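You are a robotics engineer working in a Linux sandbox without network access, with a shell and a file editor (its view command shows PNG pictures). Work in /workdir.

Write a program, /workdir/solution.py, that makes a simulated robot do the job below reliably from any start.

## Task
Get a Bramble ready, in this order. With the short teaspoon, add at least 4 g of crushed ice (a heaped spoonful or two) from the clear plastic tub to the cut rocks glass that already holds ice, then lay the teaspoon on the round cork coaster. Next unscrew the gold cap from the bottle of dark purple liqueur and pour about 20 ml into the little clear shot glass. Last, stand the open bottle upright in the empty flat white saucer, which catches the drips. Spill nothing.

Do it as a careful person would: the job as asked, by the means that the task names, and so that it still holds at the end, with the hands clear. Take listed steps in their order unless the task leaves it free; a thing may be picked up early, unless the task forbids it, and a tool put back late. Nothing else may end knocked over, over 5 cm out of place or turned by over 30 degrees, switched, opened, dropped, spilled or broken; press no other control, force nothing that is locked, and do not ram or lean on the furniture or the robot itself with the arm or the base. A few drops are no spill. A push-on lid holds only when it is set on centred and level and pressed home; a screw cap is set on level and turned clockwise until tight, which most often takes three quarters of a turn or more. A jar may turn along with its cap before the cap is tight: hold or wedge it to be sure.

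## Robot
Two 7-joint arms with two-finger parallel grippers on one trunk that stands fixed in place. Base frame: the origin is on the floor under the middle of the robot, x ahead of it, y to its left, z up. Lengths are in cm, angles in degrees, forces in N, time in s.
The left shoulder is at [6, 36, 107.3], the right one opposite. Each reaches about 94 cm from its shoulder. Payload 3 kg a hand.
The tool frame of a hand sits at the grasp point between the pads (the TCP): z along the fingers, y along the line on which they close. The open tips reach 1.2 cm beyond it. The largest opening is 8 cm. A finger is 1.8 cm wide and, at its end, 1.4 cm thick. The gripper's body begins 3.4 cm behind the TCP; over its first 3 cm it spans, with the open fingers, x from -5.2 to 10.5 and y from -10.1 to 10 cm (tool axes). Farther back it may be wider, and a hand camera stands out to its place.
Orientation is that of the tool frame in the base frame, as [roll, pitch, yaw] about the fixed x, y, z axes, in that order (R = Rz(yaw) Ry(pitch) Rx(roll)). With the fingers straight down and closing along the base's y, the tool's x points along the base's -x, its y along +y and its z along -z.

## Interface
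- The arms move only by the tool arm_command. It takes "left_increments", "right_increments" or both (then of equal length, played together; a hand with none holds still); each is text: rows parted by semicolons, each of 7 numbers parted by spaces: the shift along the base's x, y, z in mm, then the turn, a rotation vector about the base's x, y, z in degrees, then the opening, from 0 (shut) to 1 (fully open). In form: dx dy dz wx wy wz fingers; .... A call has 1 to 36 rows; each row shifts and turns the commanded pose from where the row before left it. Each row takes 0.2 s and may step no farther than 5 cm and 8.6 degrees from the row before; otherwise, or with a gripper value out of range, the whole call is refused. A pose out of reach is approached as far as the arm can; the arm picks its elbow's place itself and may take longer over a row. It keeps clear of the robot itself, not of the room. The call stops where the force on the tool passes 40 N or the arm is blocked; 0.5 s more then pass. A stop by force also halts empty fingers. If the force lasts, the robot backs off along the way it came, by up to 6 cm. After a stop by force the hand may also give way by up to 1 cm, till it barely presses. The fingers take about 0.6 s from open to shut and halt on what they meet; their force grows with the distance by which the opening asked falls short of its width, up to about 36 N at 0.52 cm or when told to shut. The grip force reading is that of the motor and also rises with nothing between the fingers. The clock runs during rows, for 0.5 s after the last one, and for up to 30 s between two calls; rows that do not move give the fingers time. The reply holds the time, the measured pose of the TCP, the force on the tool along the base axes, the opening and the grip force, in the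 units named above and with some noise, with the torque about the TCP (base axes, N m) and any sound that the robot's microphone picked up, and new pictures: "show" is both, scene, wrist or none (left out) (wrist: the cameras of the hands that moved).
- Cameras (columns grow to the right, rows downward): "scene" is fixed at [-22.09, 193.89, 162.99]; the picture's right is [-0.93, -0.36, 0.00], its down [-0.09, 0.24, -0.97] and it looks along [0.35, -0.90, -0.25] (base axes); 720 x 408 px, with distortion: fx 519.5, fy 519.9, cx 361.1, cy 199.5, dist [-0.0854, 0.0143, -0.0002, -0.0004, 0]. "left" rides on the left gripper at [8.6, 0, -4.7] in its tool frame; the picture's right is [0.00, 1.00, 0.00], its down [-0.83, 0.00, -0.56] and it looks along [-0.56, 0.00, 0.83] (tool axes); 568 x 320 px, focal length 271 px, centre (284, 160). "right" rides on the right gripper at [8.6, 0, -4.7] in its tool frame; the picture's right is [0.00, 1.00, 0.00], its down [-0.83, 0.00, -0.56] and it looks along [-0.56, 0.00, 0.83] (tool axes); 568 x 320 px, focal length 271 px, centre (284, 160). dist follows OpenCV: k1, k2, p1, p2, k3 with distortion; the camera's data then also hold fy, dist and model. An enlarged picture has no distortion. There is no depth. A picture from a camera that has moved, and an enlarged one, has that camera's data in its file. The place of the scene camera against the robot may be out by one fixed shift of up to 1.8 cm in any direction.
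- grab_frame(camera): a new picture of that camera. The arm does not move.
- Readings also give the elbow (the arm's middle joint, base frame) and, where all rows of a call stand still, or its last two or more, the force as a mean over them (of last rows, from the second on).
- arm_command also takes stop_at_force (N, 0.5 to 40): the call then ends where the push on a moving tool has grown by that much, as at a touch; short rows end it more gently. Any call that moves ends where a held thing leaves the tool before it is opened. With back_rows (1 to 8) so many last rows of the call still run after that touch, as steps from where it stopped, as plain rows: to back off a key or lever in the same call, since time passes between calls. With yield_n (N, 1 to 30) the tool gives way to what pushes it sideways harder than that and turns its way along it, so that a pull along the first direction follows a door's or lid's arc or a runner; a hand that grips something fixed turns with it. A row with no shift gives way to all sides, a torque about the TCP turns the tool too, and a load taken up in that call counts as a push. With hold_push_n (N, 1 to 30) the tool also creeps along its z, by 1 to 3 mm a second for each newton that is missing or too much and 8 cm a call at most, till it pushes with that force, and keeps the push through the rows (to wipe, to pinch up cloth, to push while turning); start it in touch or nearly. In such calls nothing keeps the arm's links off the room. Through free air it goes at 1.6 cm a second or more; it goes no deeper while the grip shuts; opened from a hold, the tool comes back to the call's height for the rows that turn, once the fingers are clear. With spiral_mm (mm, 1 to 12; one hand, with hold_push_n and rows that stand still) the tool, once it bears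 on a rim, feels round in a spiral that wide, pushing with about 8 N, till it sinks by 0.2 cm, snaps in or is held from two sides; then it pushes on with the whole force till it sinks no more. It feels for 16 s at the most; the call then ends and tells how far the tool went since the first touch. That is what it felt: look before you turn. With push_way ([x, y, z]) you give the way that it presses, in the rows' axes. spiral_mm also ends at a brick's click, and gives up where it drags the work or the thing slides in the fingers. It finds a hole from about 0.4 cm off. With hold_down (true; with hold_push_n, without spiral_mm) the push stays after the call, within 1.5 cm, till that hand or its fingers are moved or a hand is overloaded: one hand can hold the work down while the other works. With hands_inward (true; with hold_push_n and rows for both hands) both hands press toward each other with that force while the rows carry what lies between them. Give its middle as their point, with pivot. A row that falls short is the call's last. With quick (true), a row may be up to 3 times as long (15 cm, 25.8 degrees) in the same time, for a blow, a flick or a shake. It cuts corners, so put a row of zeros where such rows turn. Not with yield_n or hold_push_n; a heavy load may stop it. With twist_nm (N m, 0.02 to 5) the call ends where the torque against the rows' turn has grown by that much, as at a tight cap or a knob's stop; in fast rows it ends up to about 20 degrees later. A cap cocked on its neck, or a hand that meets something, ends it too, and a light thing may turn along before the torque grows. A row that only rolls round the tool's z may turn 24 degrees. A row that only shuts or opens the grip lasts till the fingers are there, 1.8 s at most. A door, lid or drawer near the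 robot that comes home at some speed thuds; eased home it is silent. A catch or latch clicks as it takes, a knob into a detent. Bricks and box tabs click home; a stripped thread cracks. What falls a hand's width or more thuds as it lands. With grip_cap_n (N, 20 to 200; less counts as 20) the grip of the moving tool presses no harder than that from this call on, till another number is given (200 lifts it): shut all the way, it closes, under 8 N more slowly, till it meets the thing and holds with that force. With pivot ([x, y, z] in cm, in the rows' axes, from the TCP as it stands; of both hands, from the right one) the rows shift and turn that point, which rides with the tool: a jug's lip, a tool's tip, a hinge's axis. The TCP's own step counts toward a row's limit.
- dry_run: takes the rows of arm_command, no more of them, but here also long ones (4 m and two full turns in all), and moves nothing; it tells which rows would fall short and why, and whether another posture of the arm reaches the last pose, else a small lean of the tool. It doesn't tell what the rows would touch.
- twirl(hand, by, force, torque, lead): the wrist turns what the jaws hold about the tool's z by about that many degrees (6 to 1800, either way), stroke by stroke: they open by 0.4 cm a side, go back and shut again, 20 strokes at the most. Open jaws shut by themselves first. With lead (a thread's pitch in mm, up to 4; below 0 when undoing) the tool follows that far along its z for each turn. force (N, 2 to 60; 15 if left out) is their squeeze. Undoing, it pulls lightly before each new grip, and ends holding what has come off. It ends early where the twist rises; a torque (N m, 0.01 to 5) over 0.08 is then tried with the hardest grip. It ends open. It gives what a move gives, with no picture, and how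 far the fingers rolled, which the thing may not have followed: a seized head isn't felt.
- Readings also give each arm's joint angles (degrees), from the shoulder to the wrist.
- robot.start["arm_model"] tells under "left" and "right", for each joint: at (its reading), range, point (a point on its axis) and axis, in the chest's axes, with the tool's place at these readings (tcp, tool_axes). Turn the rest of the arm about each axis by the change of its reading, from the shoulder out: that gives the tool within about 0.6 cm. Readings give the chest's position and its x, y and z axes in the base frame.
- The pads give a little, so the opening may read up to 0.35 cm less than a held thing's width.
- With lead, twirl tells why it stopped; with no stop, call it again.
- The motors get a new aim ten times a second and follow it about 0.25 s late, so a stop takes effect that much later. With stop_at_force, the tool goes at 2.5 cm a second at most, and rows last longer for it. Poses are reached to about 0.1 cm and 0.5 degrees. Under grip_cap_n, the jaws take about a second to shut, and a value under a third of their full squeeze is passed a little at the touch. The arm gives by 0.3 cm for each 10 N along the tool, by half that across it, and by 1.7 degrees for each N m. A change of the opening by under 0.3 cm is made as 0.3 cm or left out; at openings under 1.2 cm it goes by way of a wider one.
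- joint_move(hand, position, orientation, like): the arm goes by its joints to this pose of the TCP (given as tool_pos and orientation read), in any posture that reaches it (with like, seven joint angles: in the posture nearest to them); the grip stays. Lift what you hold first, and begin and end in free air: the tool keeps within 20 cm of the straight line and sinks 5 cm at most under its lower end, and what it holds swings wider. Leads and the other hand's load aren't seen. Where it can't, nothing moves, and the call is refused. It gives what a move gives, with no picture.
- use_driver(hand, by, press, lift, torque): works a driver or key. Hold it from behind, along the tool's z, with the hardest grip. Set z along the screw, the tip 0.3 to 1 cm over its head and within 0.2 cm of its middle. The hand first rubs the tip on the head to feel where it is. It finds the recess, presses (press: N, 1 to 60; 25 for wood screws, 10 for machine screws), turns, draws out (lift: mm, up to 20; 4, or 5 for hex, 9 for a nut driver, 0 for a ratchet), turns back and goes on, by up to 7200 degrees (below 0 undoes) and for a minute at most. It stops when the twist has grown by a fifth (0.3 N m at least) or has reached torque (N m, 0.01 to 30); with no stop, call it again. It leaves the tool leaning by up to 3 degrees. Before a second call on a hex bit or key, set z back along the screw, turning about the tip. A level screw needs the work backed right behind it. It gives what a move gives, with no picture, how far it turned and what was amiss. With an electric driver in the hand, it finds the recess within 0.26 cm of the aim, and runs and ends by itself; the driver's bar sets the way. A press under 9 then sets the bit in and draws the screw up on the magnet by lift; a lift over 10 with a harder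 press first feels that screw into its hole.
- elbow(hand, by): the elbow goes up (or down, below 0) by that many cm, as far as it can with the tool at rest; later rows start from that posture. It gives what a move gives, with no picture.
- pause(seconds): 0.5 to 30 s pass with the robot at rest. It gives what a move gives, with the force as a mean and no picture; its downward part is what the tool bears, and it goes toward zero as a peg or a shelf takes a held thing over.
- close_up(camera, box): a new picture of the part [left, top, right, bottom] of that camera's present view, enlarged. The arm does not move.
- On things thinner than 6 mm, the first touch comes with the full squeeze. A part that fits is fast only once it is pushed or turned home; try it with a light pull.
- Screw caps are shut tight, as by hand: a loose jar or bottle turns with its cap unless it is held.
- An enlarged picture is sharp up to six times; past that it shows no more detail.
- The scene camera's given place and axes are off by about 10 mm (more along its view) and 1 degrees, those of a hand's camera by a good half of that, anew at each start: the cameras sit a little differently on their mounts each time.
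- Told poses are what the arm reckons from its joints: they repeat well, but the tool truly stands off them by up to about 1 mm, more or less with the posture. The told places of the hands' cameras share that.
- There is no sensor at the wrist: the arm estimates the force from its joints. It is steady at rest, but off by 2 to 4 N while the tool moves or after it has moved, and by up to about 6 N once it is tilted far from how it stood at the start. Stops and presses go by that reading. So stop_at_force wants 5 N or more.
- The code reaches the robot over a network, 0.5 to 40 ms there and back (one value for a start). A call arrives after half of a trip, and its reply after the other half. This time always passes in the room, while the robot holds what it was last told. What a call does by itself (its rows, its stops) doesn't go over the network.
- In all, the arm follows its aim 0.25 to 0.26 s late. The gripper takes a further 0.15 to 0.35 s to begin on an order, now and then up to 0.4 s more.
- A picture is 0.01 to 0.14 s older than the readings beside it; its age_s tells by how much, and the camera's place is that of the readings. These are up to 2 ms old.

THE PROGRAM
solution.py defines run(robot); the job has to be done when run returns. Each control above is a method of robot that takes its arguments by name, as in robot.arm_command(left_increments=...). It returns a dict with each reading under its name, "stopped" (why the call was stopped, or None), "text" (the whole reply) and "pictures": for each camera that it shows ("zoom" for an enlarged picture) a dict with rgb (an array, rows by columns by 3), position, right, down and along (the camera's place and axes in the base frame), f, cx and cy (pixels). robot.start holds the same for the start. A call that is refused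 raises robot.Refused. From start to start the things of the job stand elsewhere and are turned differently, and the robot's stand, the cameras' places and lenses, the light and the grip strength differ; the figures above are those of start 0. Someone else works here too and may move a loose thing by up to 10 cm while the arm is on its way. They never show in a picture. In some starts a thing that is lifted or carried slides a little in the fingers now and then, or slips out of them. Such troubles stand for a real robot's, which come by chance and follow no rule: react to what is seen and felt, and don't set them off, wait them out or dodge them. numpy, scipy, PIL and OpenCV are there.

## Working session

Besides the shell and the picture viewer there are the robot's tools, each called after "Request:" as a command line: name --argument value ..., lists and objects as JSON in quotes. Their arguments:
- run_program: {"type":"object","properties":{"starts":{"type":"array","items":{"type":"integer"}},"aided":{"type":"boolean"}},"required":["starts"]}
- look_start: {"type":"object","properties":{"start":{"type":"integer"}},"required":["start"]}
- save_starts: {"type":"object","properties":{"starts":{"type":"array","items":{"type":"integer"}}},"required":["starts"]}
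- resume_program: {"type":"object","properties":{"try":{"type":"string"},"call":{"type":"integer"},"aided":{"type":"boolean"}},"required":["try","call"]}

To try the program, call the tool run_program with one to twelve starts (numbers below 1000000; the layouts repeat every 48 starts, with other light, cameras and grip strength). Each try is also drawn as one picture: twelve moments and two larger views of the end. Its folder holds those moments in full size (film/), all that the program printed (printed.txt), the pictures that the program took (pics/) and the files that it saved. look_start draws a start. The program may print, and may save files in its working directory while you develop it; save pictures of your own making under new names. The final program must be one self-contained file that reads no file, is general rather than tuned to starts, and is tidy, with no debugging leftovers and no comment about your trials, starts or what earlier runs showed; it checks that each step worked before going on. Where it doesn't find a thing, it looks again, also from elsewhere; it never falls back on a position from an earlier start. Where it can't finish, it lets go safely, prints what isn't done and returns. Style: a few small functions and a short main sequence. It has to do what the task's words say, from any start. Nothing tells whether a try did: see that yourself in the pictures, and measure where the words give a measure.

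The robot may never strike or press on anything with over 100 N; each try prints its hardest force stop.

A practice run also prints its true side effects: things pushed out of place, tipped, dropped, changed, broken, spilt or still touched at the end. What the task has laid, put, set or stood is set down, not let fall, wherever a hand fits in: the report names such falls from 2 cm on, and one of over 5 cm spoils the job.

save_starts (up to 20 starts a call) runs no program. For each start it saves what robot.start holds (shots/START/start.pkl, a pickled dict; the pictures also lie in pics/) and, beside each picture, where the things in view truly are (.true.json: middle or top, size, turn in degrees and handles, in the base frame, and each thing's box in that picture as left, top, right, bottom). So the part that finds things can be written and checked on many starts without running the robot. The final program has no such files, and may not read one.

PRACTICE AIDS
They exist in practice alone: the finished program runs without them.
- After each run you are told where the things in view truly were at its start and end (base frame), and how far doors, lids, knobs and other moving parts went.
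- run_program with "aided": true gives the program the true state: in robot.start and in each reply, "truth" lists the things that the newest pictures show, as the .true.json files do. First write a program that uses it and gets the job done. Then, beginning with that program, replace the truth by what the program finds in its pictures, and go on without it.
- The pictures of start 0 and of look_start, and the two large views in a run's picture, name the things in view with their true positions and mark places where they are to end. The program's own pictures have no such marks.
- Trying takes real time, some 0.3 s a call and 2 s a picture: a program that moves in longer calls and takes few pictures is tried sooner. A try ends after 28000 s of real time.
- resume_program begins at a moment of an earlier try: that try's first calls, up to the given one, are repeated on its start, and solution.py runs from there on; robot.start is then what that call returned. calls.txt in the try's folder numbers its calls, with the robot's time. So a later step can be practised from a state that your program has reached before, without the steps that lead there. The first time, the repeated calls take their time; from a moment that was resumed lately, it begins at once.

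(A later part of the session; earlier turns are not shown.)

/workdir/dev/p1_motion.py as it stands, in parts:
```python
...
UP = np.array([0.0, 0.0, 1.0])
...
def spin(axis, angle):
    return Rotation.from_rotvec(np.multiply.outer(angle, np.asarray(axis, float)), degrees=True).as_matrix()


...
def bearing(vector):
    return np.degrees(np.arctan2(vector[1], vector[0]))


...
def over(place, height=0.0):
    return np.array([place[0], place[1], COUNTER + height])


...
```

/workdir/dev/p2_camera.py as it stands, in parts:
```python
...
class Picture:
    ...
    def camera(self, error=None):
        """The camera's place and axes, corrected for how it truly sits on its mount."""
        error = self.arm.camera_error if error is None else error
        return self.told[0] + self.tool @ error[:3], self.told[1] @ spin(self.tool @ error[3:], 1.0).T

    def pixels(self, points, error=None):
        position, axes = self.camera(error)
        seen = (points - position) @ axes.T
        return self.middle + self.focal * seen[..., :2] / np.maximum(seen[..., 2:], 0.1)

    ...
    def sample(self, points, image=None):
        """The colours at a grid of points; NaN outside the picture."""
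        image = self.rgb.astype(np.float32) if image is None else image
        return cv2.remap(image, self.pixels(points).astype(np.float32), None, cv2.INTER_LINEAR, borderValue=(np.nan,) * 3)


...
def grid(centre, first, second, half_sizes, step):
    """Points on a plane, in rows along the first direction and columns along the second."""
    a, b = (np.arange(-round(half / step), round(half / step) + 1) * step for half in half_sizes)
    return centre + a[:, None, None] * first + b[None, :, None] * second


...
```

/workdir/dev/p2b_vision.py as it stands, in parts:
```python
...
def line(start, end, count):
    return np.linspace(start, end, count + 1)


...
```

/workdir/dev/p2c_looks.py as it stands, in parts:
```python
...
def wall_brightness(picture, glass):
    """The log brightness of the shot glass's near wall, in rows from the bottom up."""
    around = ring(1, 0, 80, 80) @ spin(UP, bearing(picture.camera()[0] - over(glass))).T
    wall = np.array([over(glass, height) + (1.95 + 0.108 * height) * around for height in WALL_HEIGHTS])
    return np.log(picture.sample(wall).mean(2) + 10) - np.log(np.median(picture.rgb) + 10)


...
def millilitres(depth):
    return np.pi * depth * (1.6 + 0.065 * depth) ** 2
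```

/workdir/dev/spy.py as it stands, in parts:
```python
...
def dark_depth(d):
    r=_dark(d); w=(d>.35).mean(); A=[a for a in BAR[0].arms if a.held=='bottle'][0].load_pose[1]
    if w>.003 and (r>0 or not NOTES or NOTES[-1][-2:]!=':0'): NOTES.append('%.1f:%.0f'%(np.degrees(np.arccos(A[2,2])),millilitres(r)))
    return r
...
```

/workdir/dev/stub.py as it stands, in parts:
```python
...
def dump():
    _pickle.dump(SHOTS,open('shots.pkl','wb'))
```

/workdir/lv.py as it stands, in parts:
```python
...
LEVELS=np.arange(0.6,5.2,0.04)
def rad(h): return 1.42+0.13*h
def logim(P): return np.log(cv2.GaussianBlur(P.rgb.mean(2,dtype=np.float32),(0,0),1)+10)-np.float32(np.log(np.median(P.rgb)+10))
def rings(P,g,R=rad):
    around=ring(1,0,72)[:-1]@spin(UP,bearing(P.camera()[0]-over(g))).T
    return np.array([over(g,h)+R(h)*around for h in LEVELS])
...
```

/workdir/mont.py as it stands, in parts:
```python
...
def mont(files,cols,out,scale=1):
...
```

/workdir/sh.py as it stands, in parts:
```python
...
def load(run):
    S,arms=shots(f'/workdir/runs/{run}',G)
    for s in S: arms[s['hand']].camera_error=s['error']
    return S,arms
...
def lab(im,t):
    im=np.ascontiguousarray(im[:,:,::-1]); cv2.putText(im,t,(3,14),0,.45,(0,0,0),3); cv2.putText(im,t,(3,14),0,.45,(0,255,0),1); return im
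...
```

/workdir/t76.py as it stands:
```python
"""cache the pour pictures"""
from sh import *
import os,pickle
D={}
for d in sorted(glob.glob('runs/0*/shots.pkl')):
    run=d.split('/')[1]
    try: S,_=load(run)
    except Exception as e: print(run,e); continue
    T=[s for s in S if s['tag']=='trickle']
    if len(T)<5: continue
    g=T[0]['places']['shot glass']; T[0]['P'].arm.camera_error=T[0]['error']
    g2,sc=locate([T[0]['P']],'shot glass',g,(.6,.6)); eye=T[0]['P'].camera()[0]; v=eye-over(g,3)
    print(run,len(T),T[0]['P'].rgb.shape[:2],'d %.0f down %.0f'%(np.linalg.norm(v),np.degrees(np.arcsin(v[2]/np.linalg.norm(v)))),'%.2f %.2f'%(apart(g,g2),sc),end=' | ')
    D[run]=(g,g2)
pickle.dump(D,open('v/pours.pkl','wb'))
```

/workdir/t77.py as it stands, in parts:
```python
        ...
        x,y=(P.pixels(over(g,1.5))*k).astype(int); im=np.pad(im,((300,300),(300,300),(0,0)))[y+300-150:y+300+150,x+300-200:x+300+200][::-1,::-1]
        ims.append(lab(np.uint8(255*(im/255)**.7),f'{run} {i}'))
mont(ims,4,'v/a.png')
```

```bash
cd /workdir; cat dev/p2_camera.py dev/p2b_vision.py; cat build.sh build_aided.sh mockall.sh
```

```text
# ---------------------------------------------------------------- pictures

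class Picture:
    """A picture from a hand's camera, and the way from points in the room to its pixels."""

    def __init__(self, arm, data):
        self.arm, (self.tcp, self.tool) = arm, arm.pose
        self.rgb, self.focal, self.middle = data["rgb"], data["f"], np.array([data["cx"], data["cy"]])
        self.told = np.array(data["position"]), np.array([data["right"], data["down"], data["along"]])
        self.in_front = np.concatenate([placed(each.riding()[len(HAND_BALLS):], *each.pose) for each in (arm, arm.other)])

    def camera(self, error=None):
        """The camera's place and axes, corrected for how it truly sits on its mount."""
        error = self.arm.camera_error if error is None else error
        return self.told[0] + self.tool @ error[:3], self.told[1] @ spin(self.tool @ error[3:], 1.0).T

    def pixels(self, points, error=None):
        position, axes = self.camera(error)
        seen = (points - position) @ axes.T
        return self.middle + self.focal * seen[..., :2] / np.maximum(seen[..., 2:], 0.1)

    def unhidden(self):
        """An image that is 0 where fingers or a load may hide the counter, and 1 elsewhere."""
        (position, axes), image = self.camera(), np.ones(self.rgb.shape[:2], np.float32)
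        depths = (self.in_front[:, :3] - position) @ axes[2]
        for pixel, radius, depth in zip(self.pixels(self.in_front[:, :3]), self.in_front[:, 3], depths):
            if depth > radius:
                cv2.circle(image, pixel.astype(int).tolist(), int(1.1 * self.focal * radius / depth), 0, -1)
        return image

    def sample(self, points, image=None):
        """The colours at a grid of points; NaN outside the picture."""
        image = self.rgb.astype(np.float32) if image is None else image
        return cv2.remap(image, self.pixels(points).astype(np.float32), None, cv2.INTER_LINEAR, borderValue=(np.nan,) * 3)


def snapshot(arm):
    return Picture(arm, arm.bar.robot.grab_frame(camera=arm.name)["pictures"][arm.name])


def close_up(arm, point, radius):
    """An enlarged picture of a ball about the point, or None if the point is out of view."""
    lens = arm.bar.robot.start["pictures"][arm.name]
    position, axes = arm.pose
    seen = CAMERA_AXES @ (axes.T @ (point - position) - CAMERA_PLACE)
    size, scale = np.array(lens["rgb"].shape[1::-1]), lens["f"] / max(seen[2], 0.1)
    middle, reach = (lens["cx"], lens["cy"]) + scale * seen[:2], scale * radius
    if (middle < 0).any() or (middle > size).any():
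        return None
    box = [*np.maximum(middle - reach, 0), *np.minimum(middle + reach, size - 1)]
    return Picture(arm, arm.bar.robot.close_up(camera=arm.name, box=[int(side) for side in box])["pictures"]["zoom"])


def grid(centre, first, second, half_sizes, step):
    """Points on a plane, in rows along the first direction and columns along the second."""
    a, b = (np.arange(-round(half / step), round(half / step) + 1) * step for half in half_sizes)
    return centre + a[:, None, None] * first + b[None, :, None] * second


def clear_sight(arm, pose, point, name, others=None):
    """Whether neither a thing nor the other arm hides the point from the camera at this pose of the tool."""
    line = np.column_stack([np.linspace(point, pose[0] + pose[1] @ CAMERA_PLACE, 20), np.linspace(2, 0.5, 20)])
    others = arm.other.balls()[0, :BARE_ARM] if others is None else others
    tall = [block for block in arm.bar.blocks([name]) if block[2][3] > 2]
    return gaps(line, tall).min() > 0 and (cdist(line[:, :3], others[:, :3]) - others[:, 3] - line[:, 3:]).min() > 0


def look_at(arm, point, name, distances, downs=(70, 50, 35, 25), avoid=None):
    """Bring the camera to where it has a free view of the point, and not along the heading to avoid."""
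    views = [view for view in product(distances, range(0, 360, 30), downs) if clear_sight(arm, view_pose(point, *view), point, name)]
    dislike = [distance / 25 - down / 70 + (avoid is not None and swing(heading, avoid) < 50) for distance, heading, down in views]
    return views[arm.reach([[view_pose(point, *view)] for view in views], dislike)][1]


# ---------------------------------------------------------------- outlines

def ring(radius, height, count=24, half_angle=180):
    return np.array([radius * toward(angle) + height * UP for angle in np.linspace(-half_angle, half_angle, count + 1)])


def bowl(length, width, count, half_angle=160):
    """An egg shape about the middle of the teaspoon's bowl."""
    return [(4.75 + length * x, width * y * (1 - 0.13 * x), 1.1) for x, y, _ in ring(1, 0, count, half_angle)]


def line(start, end, count):
    return np.linspace(start, end, count + 1)


def sides(start, end, count):
    """A straight line and its mirror image on the other side of the x axis."""
    return [line(start, end, count) * (1, side, 1) for side in (-1, 1)]


def tub_rim(length, width):
    corner = (6.6, 4, 0) + ring(width - 4, 8.6, 3, 35) @ spin(UP, -45)
    return (sides((-7, width, 8.6), (7, width, 8.6), 7) + [line((x, -4.4, 8.6), (x, 4.4, 8.6), 5) for x in (-length, length)]
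            + [corner * (x, y, 1) for x in (-1, 1) for y in (-1, 1)])


def outline(edges, blank=(), inside=(), outside=()):
    """A thing's looks as strokes: lines that lie on edges, on none, on its own kind of surface, and beside that.

    The rows are each stroke's x, y and z, its direction, and its weights for edge and for surface.
    """
    return np.float32([(*(a + b) / 2, *(b - a) / 4, *weights)
                       for lines, weights in ((edges, (1, 0)), (blank, (-1, 0)), (inside, (0, 1)), (outside, (0, -1)))
                       for points in map(np.array, lines) for a, b in zip(points, points[1:])]).T


# The corner of an open finger's dark pad in the tool frame, and the edges (y, z) that lie about it.
FINGERTIP = np.array([0.9, 4.96, 0.97])
FINGER_EDGES = [((0, -0.1), (0.06, -1.45))] * 2 + [((0.5, -0.2), (0.56, -1.45)), ((-0.75, 0), (0.4, 0)), ((-0.75, -1.55), (-0.1, -1.55))]

CLEARLY, FAINTLY = 0.5, 0.42

# The x axis of a round thing points to the camera.
ROUND = ("rocks glass", "coaster", "bottle", "neck", "cap", "shot glass", "saucer")
IN_HAND = ("finger", "empty bowl", "neck", "cap")
OUTLINES = {
    "finger": outline([line((0, *a), (0, *b), 5) for a, b in FINGER_EDGES],
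                      inside=[line((0, 0.25, -0.2), (0, 0.3, -1.3), 5)], outside=[line((0, -0.25, -0.2), (0, -0.2, -1.3), 5)]),
    "counter": outline([line((x, -75, z), (x, 30, z), 29) for x, z in ((0, 0), (31.3, 0.5))]),
    "lemon board": outline([line((-8, 0, z), (8, 0, z), 8) for z in (0, 2)] + [line((x, -2, 2), (x, -12, 2), 5) for x in (-9, 9)],
                           inside=[line((-7, y, 2), (7, y, 2), 5) for y in (-1, -8)], outside=[line((-7, 3, 0), (7, 3, 0), 8)]),
    "tub": outline(tub_rim(8.9, 6.3) + tub_rim(8.2, 5.6), inside=sides((-5, 2, 3), (5, 2, 3), 6), outside=[ring(15, 3, 12)]),
    "rocks glass": outline([ring(4.0, 9.6, 28)], inside=[ring(2.2, 2, 10), ring(2.5, 5, 12)], outside=[ring(5.5, 0, 8, 100)]),
    "teaspoon": outline([bowl(2.25, 1.42, 18), *sides((-6.8, 0.33, 0.2), (2, 0.3, 1.3), 7)],
                        blank=sides((-14, 0.33, 0.2), (-8, 0.33, 0.2), 5) + sides((8, 0.33, 0.2), (13, 0.33, 0.2), 3),
                        inside=[bowl(2.1, 1.25, 22, 100), line((-6.8, 0, 0.2), (2.5, 0, 1.3), 10)],
                        outside=[*sides((-9, 1.2, 0), (1, 1.9, 1), 6), bowl(3.9, 3, 12, 125)] * 2 + sides((0.9, 0.9, 1.1), (2, 0.9, 1.1), 5)),
    "empty bowl": outline([bowl(2.23, 1.405, 30), *sides((-1, 0.27, 0.95), (2, 0.21, 1.3), 6)],
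                          blank=[bowl(2.43, 1.6, 24, 150)], outside=[bowl(1.63, 0.91, 8)]),
    "coaster": outline([ring(5.0, 0.6, 28)], inside=[ring(3.8, 0.6, 10)], outside=[ring(6.5, 0.6, 10)]),
    "bottle": outline([*sides((0.9, 2.86, 1), (0.9, 2.86, 12.5), 9), *sides((-0.5, 2.76, 14.2), (-0.26, 1.48, 16.8), 5),
                       ring(2.95, 0.4, 6, 70), ring(1.5, 20.4, 8, 70), ring(1.45, 22.6, 10)],
                      inside=[ring(1.5, 20.4, 4, 70), ring(1.5, 22, 4, 70)]),
    "neck": outline([ring(1.15, 22.3, 16), ring(1.55, 20.4, 20), *sides((0, 1.15, 17.5), (0, 1.15, 22), 5)], inside=[ring(1.45, 20.35, 12, 110)]),
    "cap": outline([ring(1.5, 2, 16), *sides((0, 1.55, 0.2), (0, 1.55, 1.8), 3)], inside=[ring(1.4, 1, 8, 70)]),
    "shot glass": outline([ring(2.35, 6.0), *sides((0, 1.95, 1.3), (0, 2.45, 5.8), 3)]),
    "saucer": outline([ring(6.7, 1.7, 28)], inside=[ring(5.5, 1.5, 10)], outside=[ring(8.2, 1.5, 10)]),
}


def tensor(image, blur):
    """The structure tensor: its two parts that tell an edge's direction, and its strength."""
    dy, dx = np.gradient(cv2.GaussianBlur(np.log(image + np.float32(25)), (0, 0), max(0.6, blur / 2)), axis=(0, 1))
    return cv2.GaussianBlur(np.dstack([(dx * dx - dy * dy).sum(2), 2 * (dx * dy).sum(2), (dx * dx + dy * dy).sum(2)]), (0, 0), blur)


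def sparkle(rgb, _):
    """How much each pixel's surroundings glitter like crushed ice, from 0 to 1."""
    a, b, strength = cv2.split(cv2.GaussianBlur(tensor(rgb, 1.0), (0, 0), 2.5))
    return np.clip((strength - 1.3 * np.hypot(a, b)) / (strength + 0.012) * 1.6, 0, 1)


def steeliness(rgb, blur):
    strength = cv2.GaussianBlur(tensor(rgb, 0.8)[..., 2], (0, 0), blur)
    return strength / (strength + 0.008) * (1 - yellowness(rgb, blur))


def yellowness(rgb, _):
    red, green, blue = cv2.split(np.log(cv2.GaussianBlur(rgb, (0, 0), 1) + np.float32(25)))
    yellow = np.minimum(red, green + 0.2) - blue
    return np.clip((yellow - np.median(yellow)) / 0.25, 0, 1)


def whiteness(rgb, _):
    darkest = cv2.GaussianBlur(rgb, (0, 0), 1).min(2).astype(np.float32)
    return np.clip(darkest / 100 - 1.1, 0, 1)


def lightness(rgb, _):
    return np.clip(np.log(cv2.GaussianBlur(rgb, (0, 0), 1).mean(2, dtype=np.float32) + 25) - 4.3, 0, 1)


SURFACES = {"finger": lightness, "teaspoon": steeliness, "saucer": whiteness,
            **dict.fromkeys(("lemon board", "coaster", "bottle", "neck", "cap"), yellowness)}


def features(picture, name, blur):
    """Per pixel: the doubled angle of the edge there, about 1 long where it is clear, the thing's surface, and if it counts."""
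    edges, surface = tensor(picture.rgb, blur), SURFACES.get(name, sparkle)(picture.rgb, blur)
    layers = np.dstack([edges[..., :2] / (edges[..., 2:] + np.float32(0.003 / blur)), surface, np.ones_like(surface)])
    return layers if name in IN_HAND else layers * picture.unhidden()[..., None]


def agreement(picture, layers, strokes, positions, axes):
    """For each pose of the strokes: the sum of how well they fit the picture, and the weight of those in view."""
    eye, camera = picture.camera()
    lens = np.array([[picture.focal, 0, picture.middle[0]], [0, picture.focal, picture.middle[1]], [0, 0, 1]]) @ camera
    turned = np.float32(lens @ axes).reshape(-1, 3)
    x, y, depth = (turned @ strokes[:3] + np.float32((positions - eye) @ lens.T).reshape(-1, 1)).reshape(len(axes), 3, -1).swapaxes(0, 1)
    dx, dy, dz = (turned @ strokes[3:6]).reshape(len(axes), 3, -1).swapaxes(0, 1)
    x, y = x / np.maximum(depth, 0.1), y / np.maximum(depth, 0.1)
    dx, dy = dx - x * dz, dy - y * dz
    a, b, surface, shown = cv2.split(cv2.remap(layers, x, y, cv2.INTER_LINEAR))
    return ((a * (dy * dy - dx * dx) - 2 * b * dx * dy) / (dx * dx + dy * dy + 1e-9) @ strokes[6] + surface @ strokes[7],
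            shown @ np.maximum(strokes[6:], 0).sum(0))


def match(pictures, name, pose_at, spans, steps, share=0.6):
    """The parameters within the spans at which a thing's outline fits the pictures best, and how well (0 to 1).

    At least this share of the outline should be in view. The first step is in cm.
    Each round searches a finer grid about the best of the round before.
    """
    best, spans, steps, strokes = np.zeros((1, len(spans))), np.array(spans, float), np.array(steps, float), OUTLINES[name]
    for keep in (30, 2, 1):
        offsets = np.stack(np.meshgrid(*[np.arange(-n, n + 1) for n in np.round(spans / steps)]), -1).reshape(-1, 1, len(steps))
        tried = (best + offsets * steps).reshape(-1, len(steps))
        total = np.zeros((2, len(tried)))
        for picture in pictures:
            positions, axes = pose_at(tried)
            to_eye = picture.camera()[0] - positions
            if name in ROUND:
                axes = axes @ spin(UP, bearing((to_eye[:, None] @ axes)[:, 0].T))
            blur = 0.5 * steps[0] * picture.focal / np.linalg.norm(to_eye, axis=1).mean()
            layers = features(picture, name, max(0.8, blur))
            for first in range(0, len(tried), 2000):
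                total[:, first:first + 2000] += agreement(picture, layers, strokes, positions[first:first + 2000], axes[first:first + 2000])
        score = total[0] / np.maximum(total[1], share * np.maximum(strokes[6:], 0).sum() * min(len(pictures), 3))
        best, spans, steps = tried[np.argsort(-score)[:keep]], 0.67 * steps * (spans > 0), steps / 3
    return best[0], score.max()


def locate(pictures, name, around, spans, turn=180, step=0.6, height=0.0, share=0.6):
    """The place of a thing within the spans along and across the yaw of a place, and how well it fits."""
    def pose_at(params):
        return over(around, height) + params[:, :2] @ spin(UP, around[2]).T[:2], spin(UP, around[2] + params[:, 2])

    lever = np.abs(OUTLINES[name][:2, OUTLINES[name][6] > 0]).max()
    turn = 0 if name in ROUND else min(turn, 90) if name == "tub" else turn
    best, score = match(pictures, name, pose_at, (*spans, turn), (step, step, 75 * step / lever), share)
    return (*pose_at(best[None])[0][0, :2], around[2] + best[2]), score


def shifted(pictures, name, position, axes, spans, step):
    """Where an outline truly is that is expected at this pose, within the spans along its axes, and how well it fits."""
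    shift, score = match(pictures, name, lambda params: (position + params @ axes.T, np.tile(axes, (len(params), 1, 1))), spans, [step] * 3)
    return position + axes @ shift, score


def refit(holder, picture, name, spine, spans, margin):
    """Allow for a load that has slid along its spine and pivoted between the pads; returns how well it fits.

    A large slide has to fit better than a small one by the margin.
    """
    def pose_at(params):
        tool = holder.pose[1] @ spin((0, 1, 0), params[:, 1])
        offsets = holder.hold[0] + params[:, :1] * (holder.hold[1] @ spine) + params[:, 2:] * (0, 1, 0)
        return holder.pose[0] + (tool @ offsets[..., None])[..., 0], tool @ holder.hold[1]

    near, far = (match([picture], name, pose_at, (*limits, 0.2), (0.15, min(2, limits[1] / 8), 0.1)) for limits in ((0.3, 2), spans))
    best, score = far if far[1] > near[1] + margin else near
    if score > FAINTLY:
        holder.note_load(holder.held, *(part[0] for part in pose_at(best[None])))
    return score


def calibrate(bar, pictures, landmarks):
    """Work out how the cameras sit on their mounts, so that all pictures agree on the fingertips and the landmarks."""
    sightings = []
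    for picture, side in product(pictures, (-1, 1)):
        tip = picture.tcp + picture.tool @ (FINGERTIP * (1, side, 1))
        found, _ = shifted([picture], "finger", tip, picture.tool * (1, side, 1), (0, 1.8, 1.8), 0.1)
        sightings.append((picture, -1, tip, picture.pixels(found)))
    for (index, (name, place, height)), picture in product(enumerate(landmarks), pictures):
        found, score = locate([picture], name, place, (2.5, 2.5), turn=0, step=0.5, height=height)
        level = height + OUTLINES[name][2, 0]
        if score > 0.5:
            sightings.append((picture, index, over(place, level), picture.pixels(over(found, level))))

    def misses(values):
        errors, shifts = dict(zip(bar.arms, values[:12].reshape(2, 6))), np.pad(values[12:].reshape(-1, 2), ((0, 1), (0, 1)))
        return np.concatenate([picture.pixels(point + shifts[index], errors[picture.arm]) - pixel
                               for picture, index, point, pixel in sightings] + [values[:12]])

    fitted = least_squares(misses, np.zeros(12 + 2 * len(landmarks)), loss="soft_l1", f_scale=0.6).x
    for arm, error in zip(bar.arms, fitted[:12].reshape(2, 6)):
        arm.camera_error = error
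cat dev/p1_motion.py dev/p2_camera.py dev/p2b_vision.py dev/p2c_looks.py dev/p3_job.py > solution.py
cat dev/p1_motion.py dev/p2_camera.py dev/p2b_vision.py dev/p2c_looks.py dev/p3_job.py dev/trace.py dev/spy.py > solution.py
export OMP_NUM_THREADS=1 OPENBLAS_NUM_THREADS=1
python3 dev/mock.py $@ $(seq 0 15) > /tmp/ma.txt & python3 dev/mock.py $@ $(seq 16 31) > /tmp/mb.txt; wait; cat /tmp/ma.txt /tmp/mb.txt > /tmp/mall.txt; grep -E "^[0-9]+ (ok|FAIL)" /tmp/mall.txt
```

```bash
cd /workdir; python3 t76.py; echo; cat > t78.py <<'E'
from lv import *
D=pickle.load(open('v/pours.pkl','rb')); OUT={}
def tilt(s):
    (p,R),_,hold=s['other']; return np.degrees(np.arccos((R@hold[1])[2,2]))
for run,(g0,g) in D.items():
    S,_=load(run); T=[s for s in S if s['tag']=='trickle']
    if len(T)>200: continue
    ref=logim(T[0]['P']); pts=rings(T[0]['P'],g)
    OUT[run]=[(tilt(s),s['time'],s['P'].sample(pts,ref-logim(s['P'])),millilitres(dark_depth(wall_brightness(T[0]['P'],g0)-wall_brightness(s['P'],g0))),(wall_brightness(T[0]['P'],g0)-wall_brightness(s['P'],g0)>.35).mean(),s['P'].rgb.shape,s['pose'][0]) for s in T]
pickle.dump(OUT,open('v/darks.pkl','wb'))
print(len(OUT),[len(v) for v in OUT.values()])
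E
python3 t78.py
```

```text
020_start1 39 (320, 568) d 23 down 26 0.24 0.82 | 020_start10 358 (320, 568) d 42 down 16 0.87 0.60 | 020_start12 34 (320, 568) d 32 down 25 0.39 0.60 | 020_start28 38 (320, 568) d 21 down 16 0.09 0.69 | 020_start3 37 (320, 568) d 22 down 26 0.19 0.68 | 020_start7 37 (320, 568) d 21 down 17 0.13 0.64 | 023_start10 326 (320, 568) d 30 down 17 0.67 0.58 | 023_start13 62 (320, 568) d 22 down 26 0.15 0.73 | 023_start21 37 (320, 568) d 31 down 26 0.07 0.66 | 023_start26 37 (320, 568) d 23 down 25 0.42 0.72 | 023_start28 78 (320, 568) d 21 down 16 0.09 0.69 | 023_start4 42 (320, 568) d 23 down 26 0.72 0.69 | 023_start6 88 (320, 568) d 23 down 25 0.20 0.73 | 025_start0 39 (320, 568) d 24 down 26 0.33 0.72 | 025_start10 68 (320, 568) d 22 down 27 0.15 0.80 | 025_start11 35 (320, 568) d 23 down 15 0.33 0.63 | 025_start12 36 (320, 568) d 32 down 25 0.47 0.55 | 025_start14 48 (320, 568) d 22 down 26 0.21 0.76 | 025_start15 41 (320, 568) d 22 down 27 0.30 0.68 | 025_start16 44 (320, 568) d 23 down 26 0.15 0.74 | 025_start17 36 (320, 568) d 23 down 26 0.28 0.69 | 030_start18 46 (320, 568) d 31 down 17 0.73 0.57 | 030_start19 38 (320, 568) d 22 down 25 0.13 0.77 | 030_start20 46 (320, 568) d 22 down 16 0.09 0.71 | 030_start22 42 (320, 568) d 29 down 26 0.19 0.81 | 030_start23 35 (320, 568) d 23 down 26 0.07 0.72 | 030_start24 155 (320, 568) d 32 down 26 0.27 0.80 | 030_start25 41 (320, 568) d 23 down 26 0.24 0.72 | 030_start26 37 (320, 568) d 23 down 25 0.30 0.70 | 
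27 [39, 34, 38, 37, 37, 62, 37, 37, 78, 42, 88, 39, 68, 35, 36, 48, 41, 44, 36, 46, 38, 46, 42, 35, 155, 41, 37]
```

```bash
cd /workdir; cat > t79.py <<'E'
from lv import *
import matplotlib; matplotlib.use('Agg'); import matplotlib.pyplot as plt
OUT=pickle.load(open('v/darks.pkl','rb'))
ang=np.abs(np.linspace(-180,180,73)[:-1]); near,far=ang<60,ang>120
def est(D,n=4,sat=.3):
    D=np.nan_to_num(D)
    step=np.clip(np.roll(D,n,0)-np.roll(D,-n,0),-sat,sat)[n:-n]/sat
    top=cv2.GaussianBlur(step[:,near|far].mean(1).astype(np.float32)[:,None],(0,0),2)[:,0]; H=LEVELS[n:-n]
    i=np.argmax(np.where(H>1.3,top,-1)); t=H[i]
    band=np.clip(D[(LEVELS>min(t-.3,1.5))&(LEVELS<t-.05)][:,near],-sat,sat).mean()/sat
    return t,top[i],band
fig,ax=plt.subplots(5,6,figsize=(20,13)); ax=ax.ravel()
for a,(run,seq) in zip(ax,OUT.items()):
    E=np.array([est(s[2]) for s in seq])
    a.plot([millilitres(t-1.35) for t in E[:,0]],'b.-'); a.plot(E[:,1]*30,'r-'); a.plot(E[:,2]*30,'g-'); a.plot([s[3] for s in seq],'k:'); a.plot([s[0]-70 for s in seq],'y-'); a.set_title(run,fontsize=9); a.set_ylim(-3,35); a.grid()
plt.tight_layout(); plt.savefig('v/a.png',dpi=85)
E
python3 t79.py
```

```text
Traceback (most recent call last):
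  File "/workdir/t79.py", line 2, in <module>
    import matplotlib; matplotlib.use('Agg'); import matplotlib.pyplot as plt
    ^^^^^^^^^^^^^^^^^
ModuleNotFoundError: No module named 'matplotlib'
```

```bash
cd /workdir; cat > plot.py <<'E'
import numpy as np, cv2
def plot(series,title,lo=-3,hi=35,w=320,h=220,n=None):
    im=np.full((h,w,3),255,np.uint8); Y=lambda v:int(h-(np.clip(v,lo,hi)-lo)/(hi-lo)*h)
    for v in range(0,hi,5): cv2.line(im,(0,Y(v)),(w,Y(v)),(150,150,150) if v in(0,20) else (225,225,225),1)
    for vals,c,dots in series:
        m=n or len(vals); P=[(int(5+i*(w-10)/max(1,m-1)),Y(v)) for i,v in enumerate(vals)]
        if dots:
            for p in P: cv2.circle(im,p,2,c,-1)
        else: cv2.polylines(im,[np.int32(P)],False,c,1,cv2.LINE_AA)
    cv2.putText(im,title,(3,12),0,.45,(0,0,0),1); cv2.rectangle(im,(0,0),(w-1,h-1),(0,0,0),1); return im
E
cat > t79.py <<'E'
from lv import *
from plot import plot
OUT=pickle.load(open('v/darks.pkl','rb'))
ang=np.abs(np.linspace(-180,180,73)[:-1]); near,far=ang<60,ang>120
def est(D,n=4,sat=.3):
    D=np.nan_to_num(D)
    step=np.clip(np.roll(D,n,0)-np.roll(D,-n,0),-sat,sat)[n:-n]/sat
    top=cv2.GaussianBlur(step[:,near|far].mean(1).astype(np.float32)[:,None],(0,0),2)[:,0]; H=LEVELS[n:-n]
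    i=np.argmax(np.where(H>1.3,top,-1)); t=H[i]
    band=np.clip(D[(LEVELS>min(t-.3,1.5))&(LEVELS<t-.05)][:,near],-sat,sat).mean()/sat
    return t,top[i],band
ims=[]
for run,seq in OUT.items():
    E=np.array([est(s[2]) for s in seq])
    ims.append(plot([([millilitres(t-1.35) for t in E[:,0]],(255,0,0),1),(E[:,1]*30,(0,0,255),0),(E[:,2]*30,(0,160,0),0),([s[3] for s in seq],(0,0,0),0),([s[0]-70 for s in seq],(0,200,200),0)],run))
mont(ims,6,'v/a.png')
E
python3 t79.py
```

```text
(no output)
```

View /workdir/v/a.png

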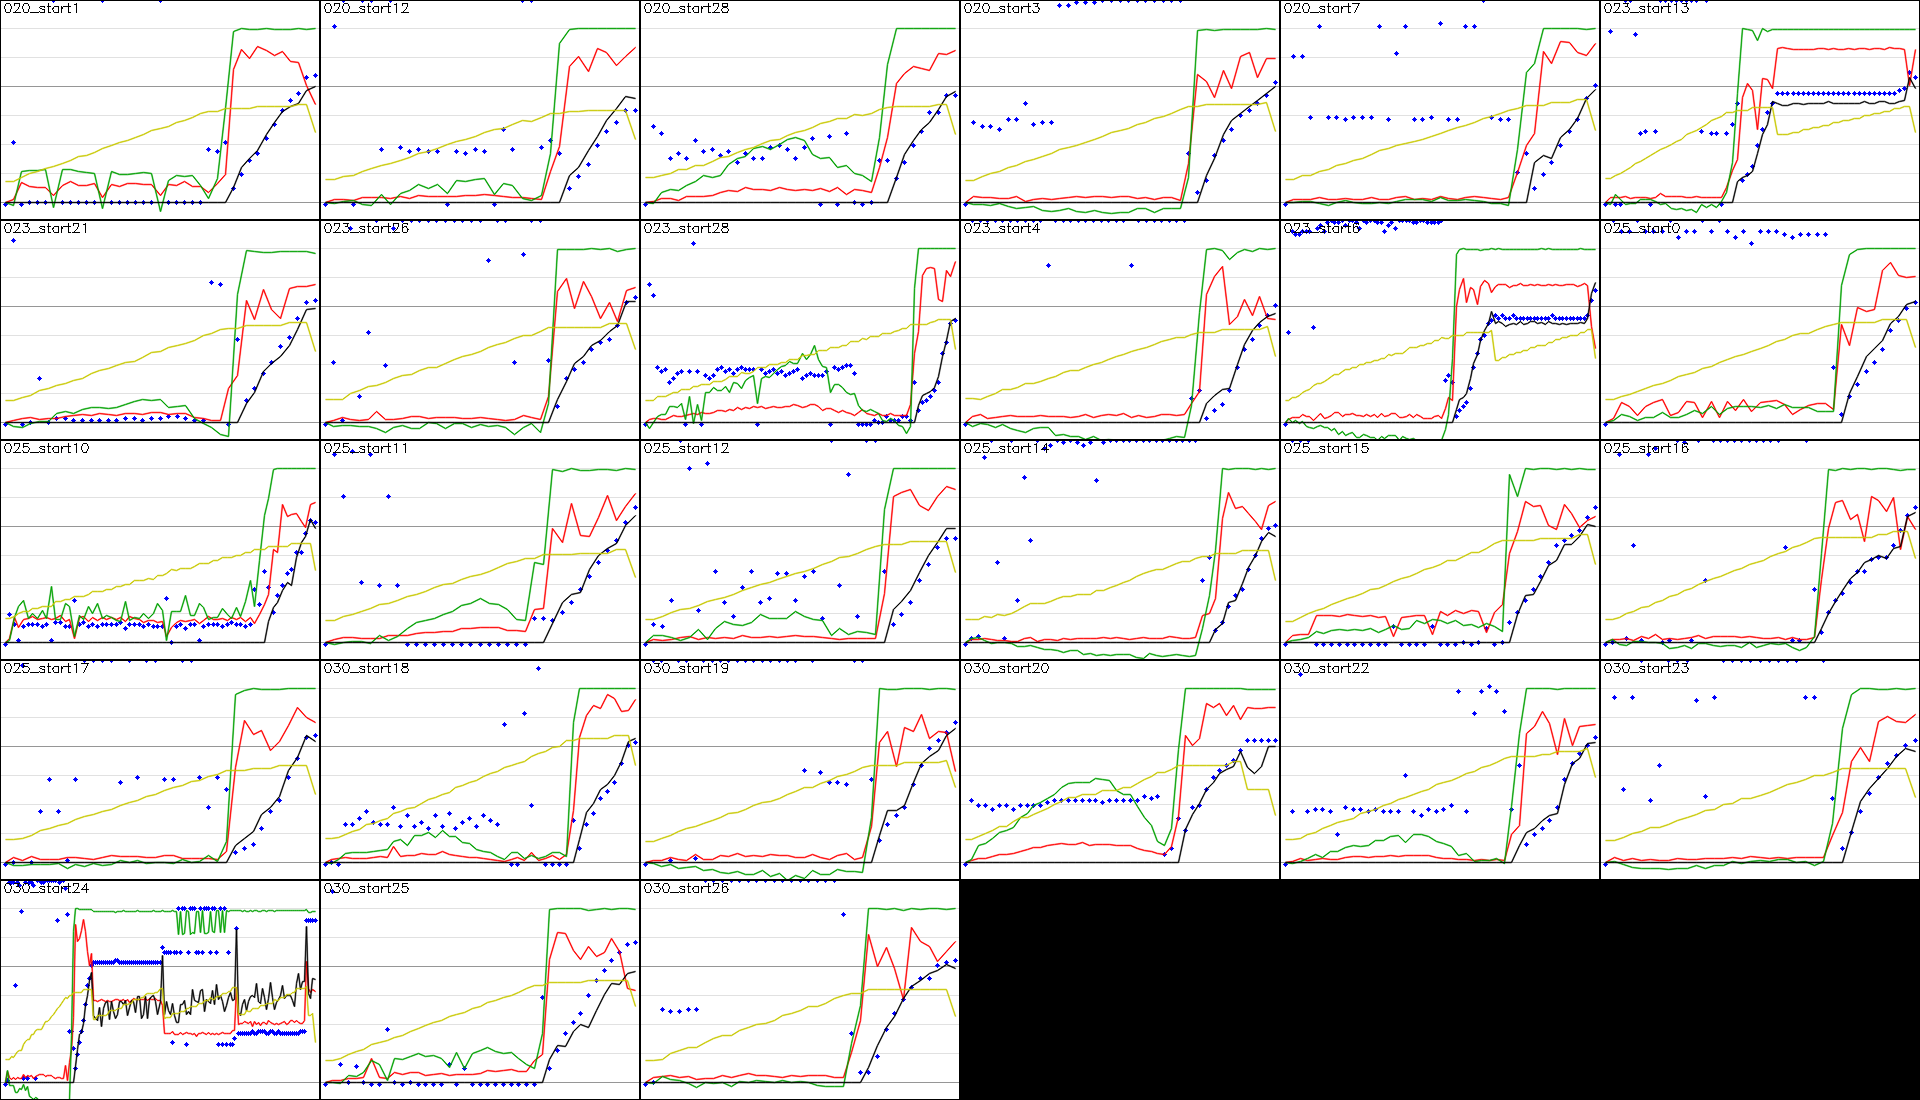

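```bash
cd /workdir; cat > t80.py <<'E'
from lv import *
D=pickle.load(open('v/pours.pkl','rb')); ims=[]
for arg in sys.argv[1:]:
    run,idx=arg.split(':'); g=D[run][1]; S,_=load(run); T=[s for s in S if s['tag']=='trickle']; ref=logim(T[0]['P'])
    for i in map(int,idx.split(',')):
        P=T[i]['P']; k=3; A=spin(UP,bearing(P.camera()[0]-over(g)))
        d=ref-logim(P); dm=np.uint8(np.clip(128+d*160,0,255))[...,None].repeat(3,2)
        for src in (np.uint8(255*(P.rgb/255)**.6),dm):
            im=cv2.resize(src,None,fx=k,fy=k,interpolation=cv2.INTER_CUBIC)
            for h in(1.35,2,2.5,3,3.5,4,4.5):
                for sgn in(1,-1): x,y=P.pixels(over(g,h)+A@[0,sgn*(rad(h)+.3),0]); cv2.circle(im,(int((x+.5)*k),int((y+.5)*k)),2,(0,255,0),-1)
            x,y=(P.pixels(over(g,3))*k).astype(int); im=np.pad(im,((300,300),(300,300),(0,0)))[y+300-200:y+300+200,x+300-150:x+300+150][::-1,::-1]
            ims.append(lab(im,f'{run} {i}'))
mont(ims,6,'v/a.png')
E
python3 t80.py 030_start24:0,50,90,130 023_start6:-1 030_start25:-1 030_start19:-1 020_start1:-1 025_start16:-1
```

```text
(no output)
```

View /workdir/v/a.png

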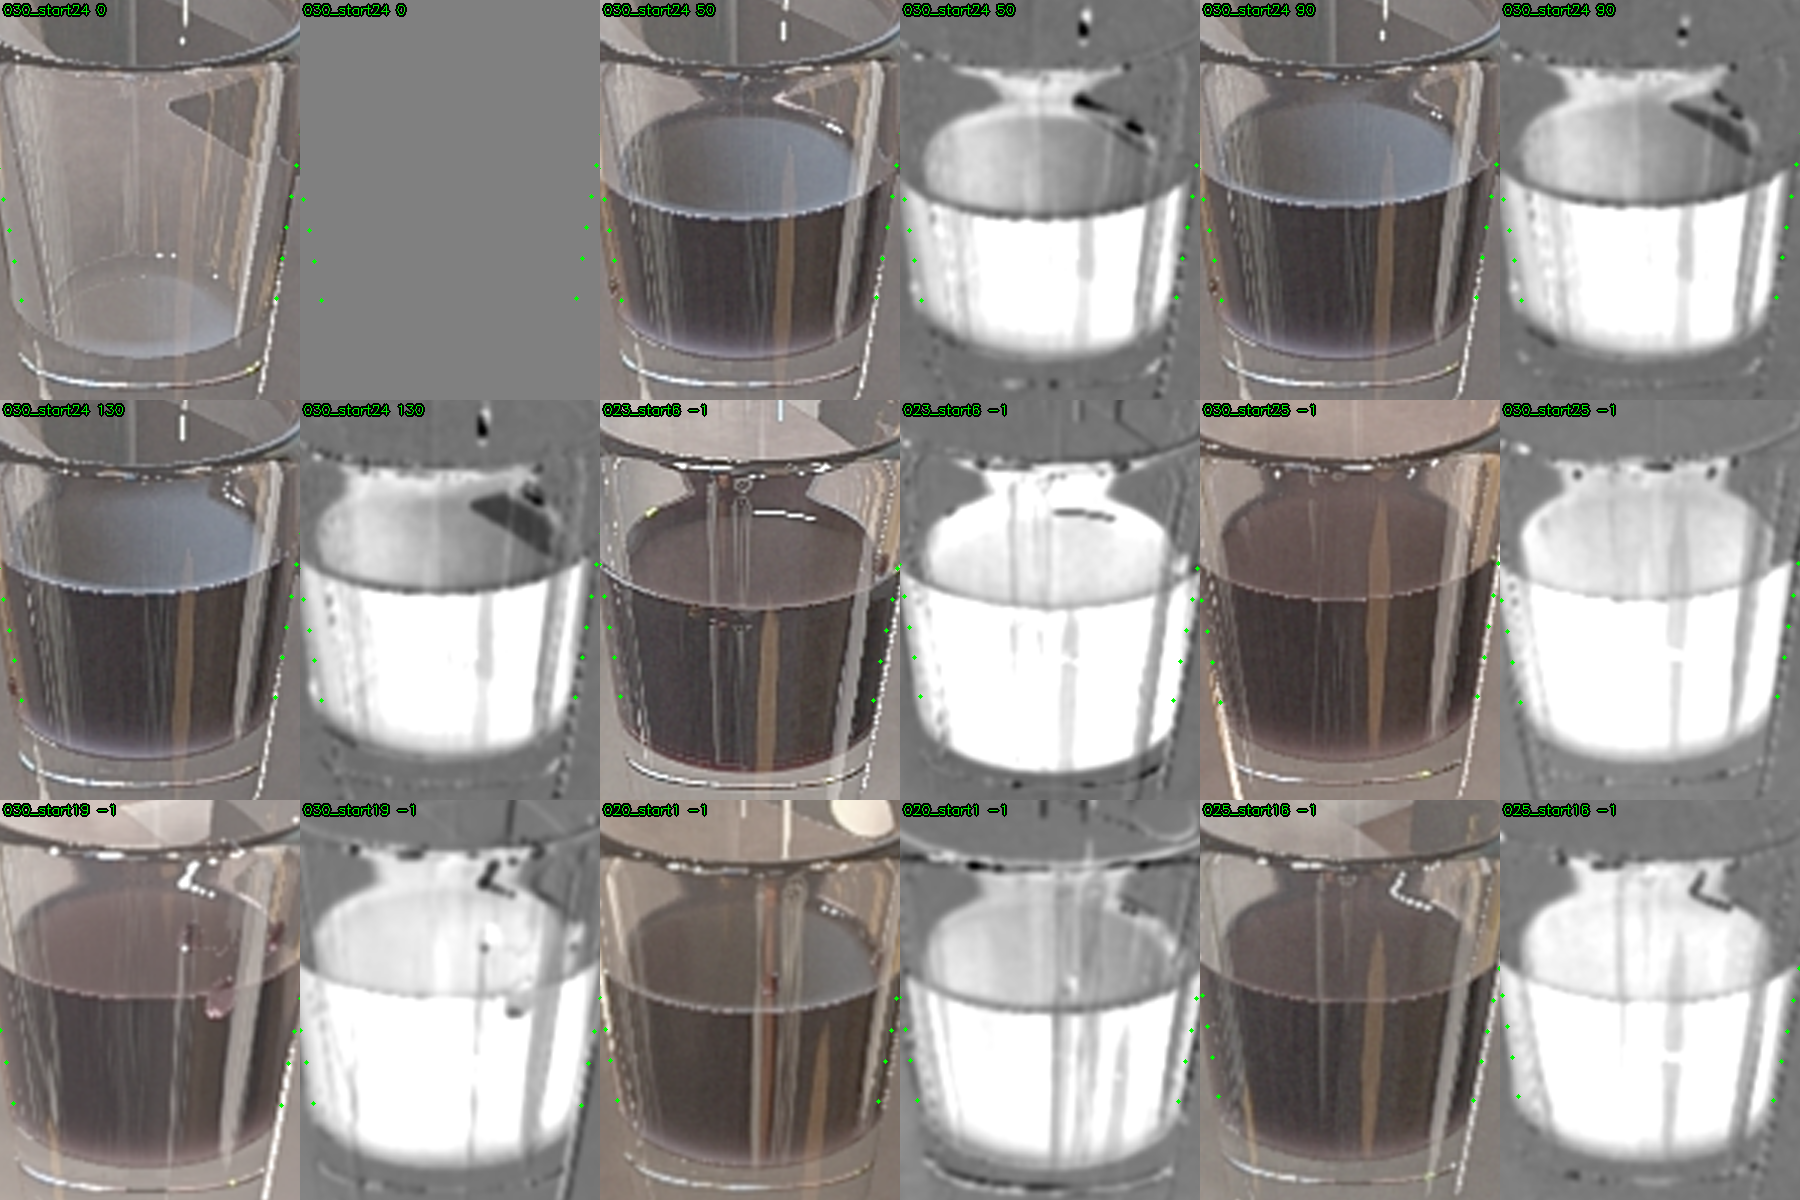

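```bash
cd /workdir; cat > t79.py <<'E'
from lv import *
from plot import plot
OUT=pickle.load(open('v/darks.pkl','rb'))
ang=np.abs(np.linspace(-180,180,73)[:-1])
def est(D,n=3,sat=.2,half=80,wf=0):
    D=np.nan_to_num(D); near=ang<=half; w=near+wf*(ang>120)
    step=np.clip(np.roll(D,n,0)-np.roll(D,-n,0),-sat,sat)[n:-n]/sat
    top=cv2.GaussianBlur((step@w/w.sum()).astype(np.float32)[:,None],(0,0),1.5)[:,0]; H=LEVELS[n:-n]
    i=np.argmax(np.where(H>1.3,top,-1)); t=H[i]
    band=np.clip(D[(LEVELS>min(t-.3,1.5))&(LEVELS<t-.05)][:,ang<60],-.3,.3).mean()/.3
    return t,top[i],band,top[(np.abs(H-t)>.35)&(H>1.3)].max()
ims=[]
for run,seq in OUT.items():
    first=next(i for i,s in enumerate(seq) if s[4]>.003)
    seq=seq[max(0,first-2):]
    E=np.array([est(s[2]) for s in seq]); F=np.array([est(s[2],4,.3,60,1) for s in seq])
    ims.append(plot([([millilitres(t-1.35) for t in F[:,0]],(255,200,100),0),([millilitres(t-1.35) for t in E[:,0]],(255,0,0),1),(E[:,1]*30,(0,0,255),0),(E[:,3]*30,(200,150,255),0),(E[:,2]*30,(0,160,0),0),([s[3] for s in seq],(0,0,0),0)],run))
mont(ims,6,'v/a.png')
E
python3 t79.py
```

```text
(no output)
```

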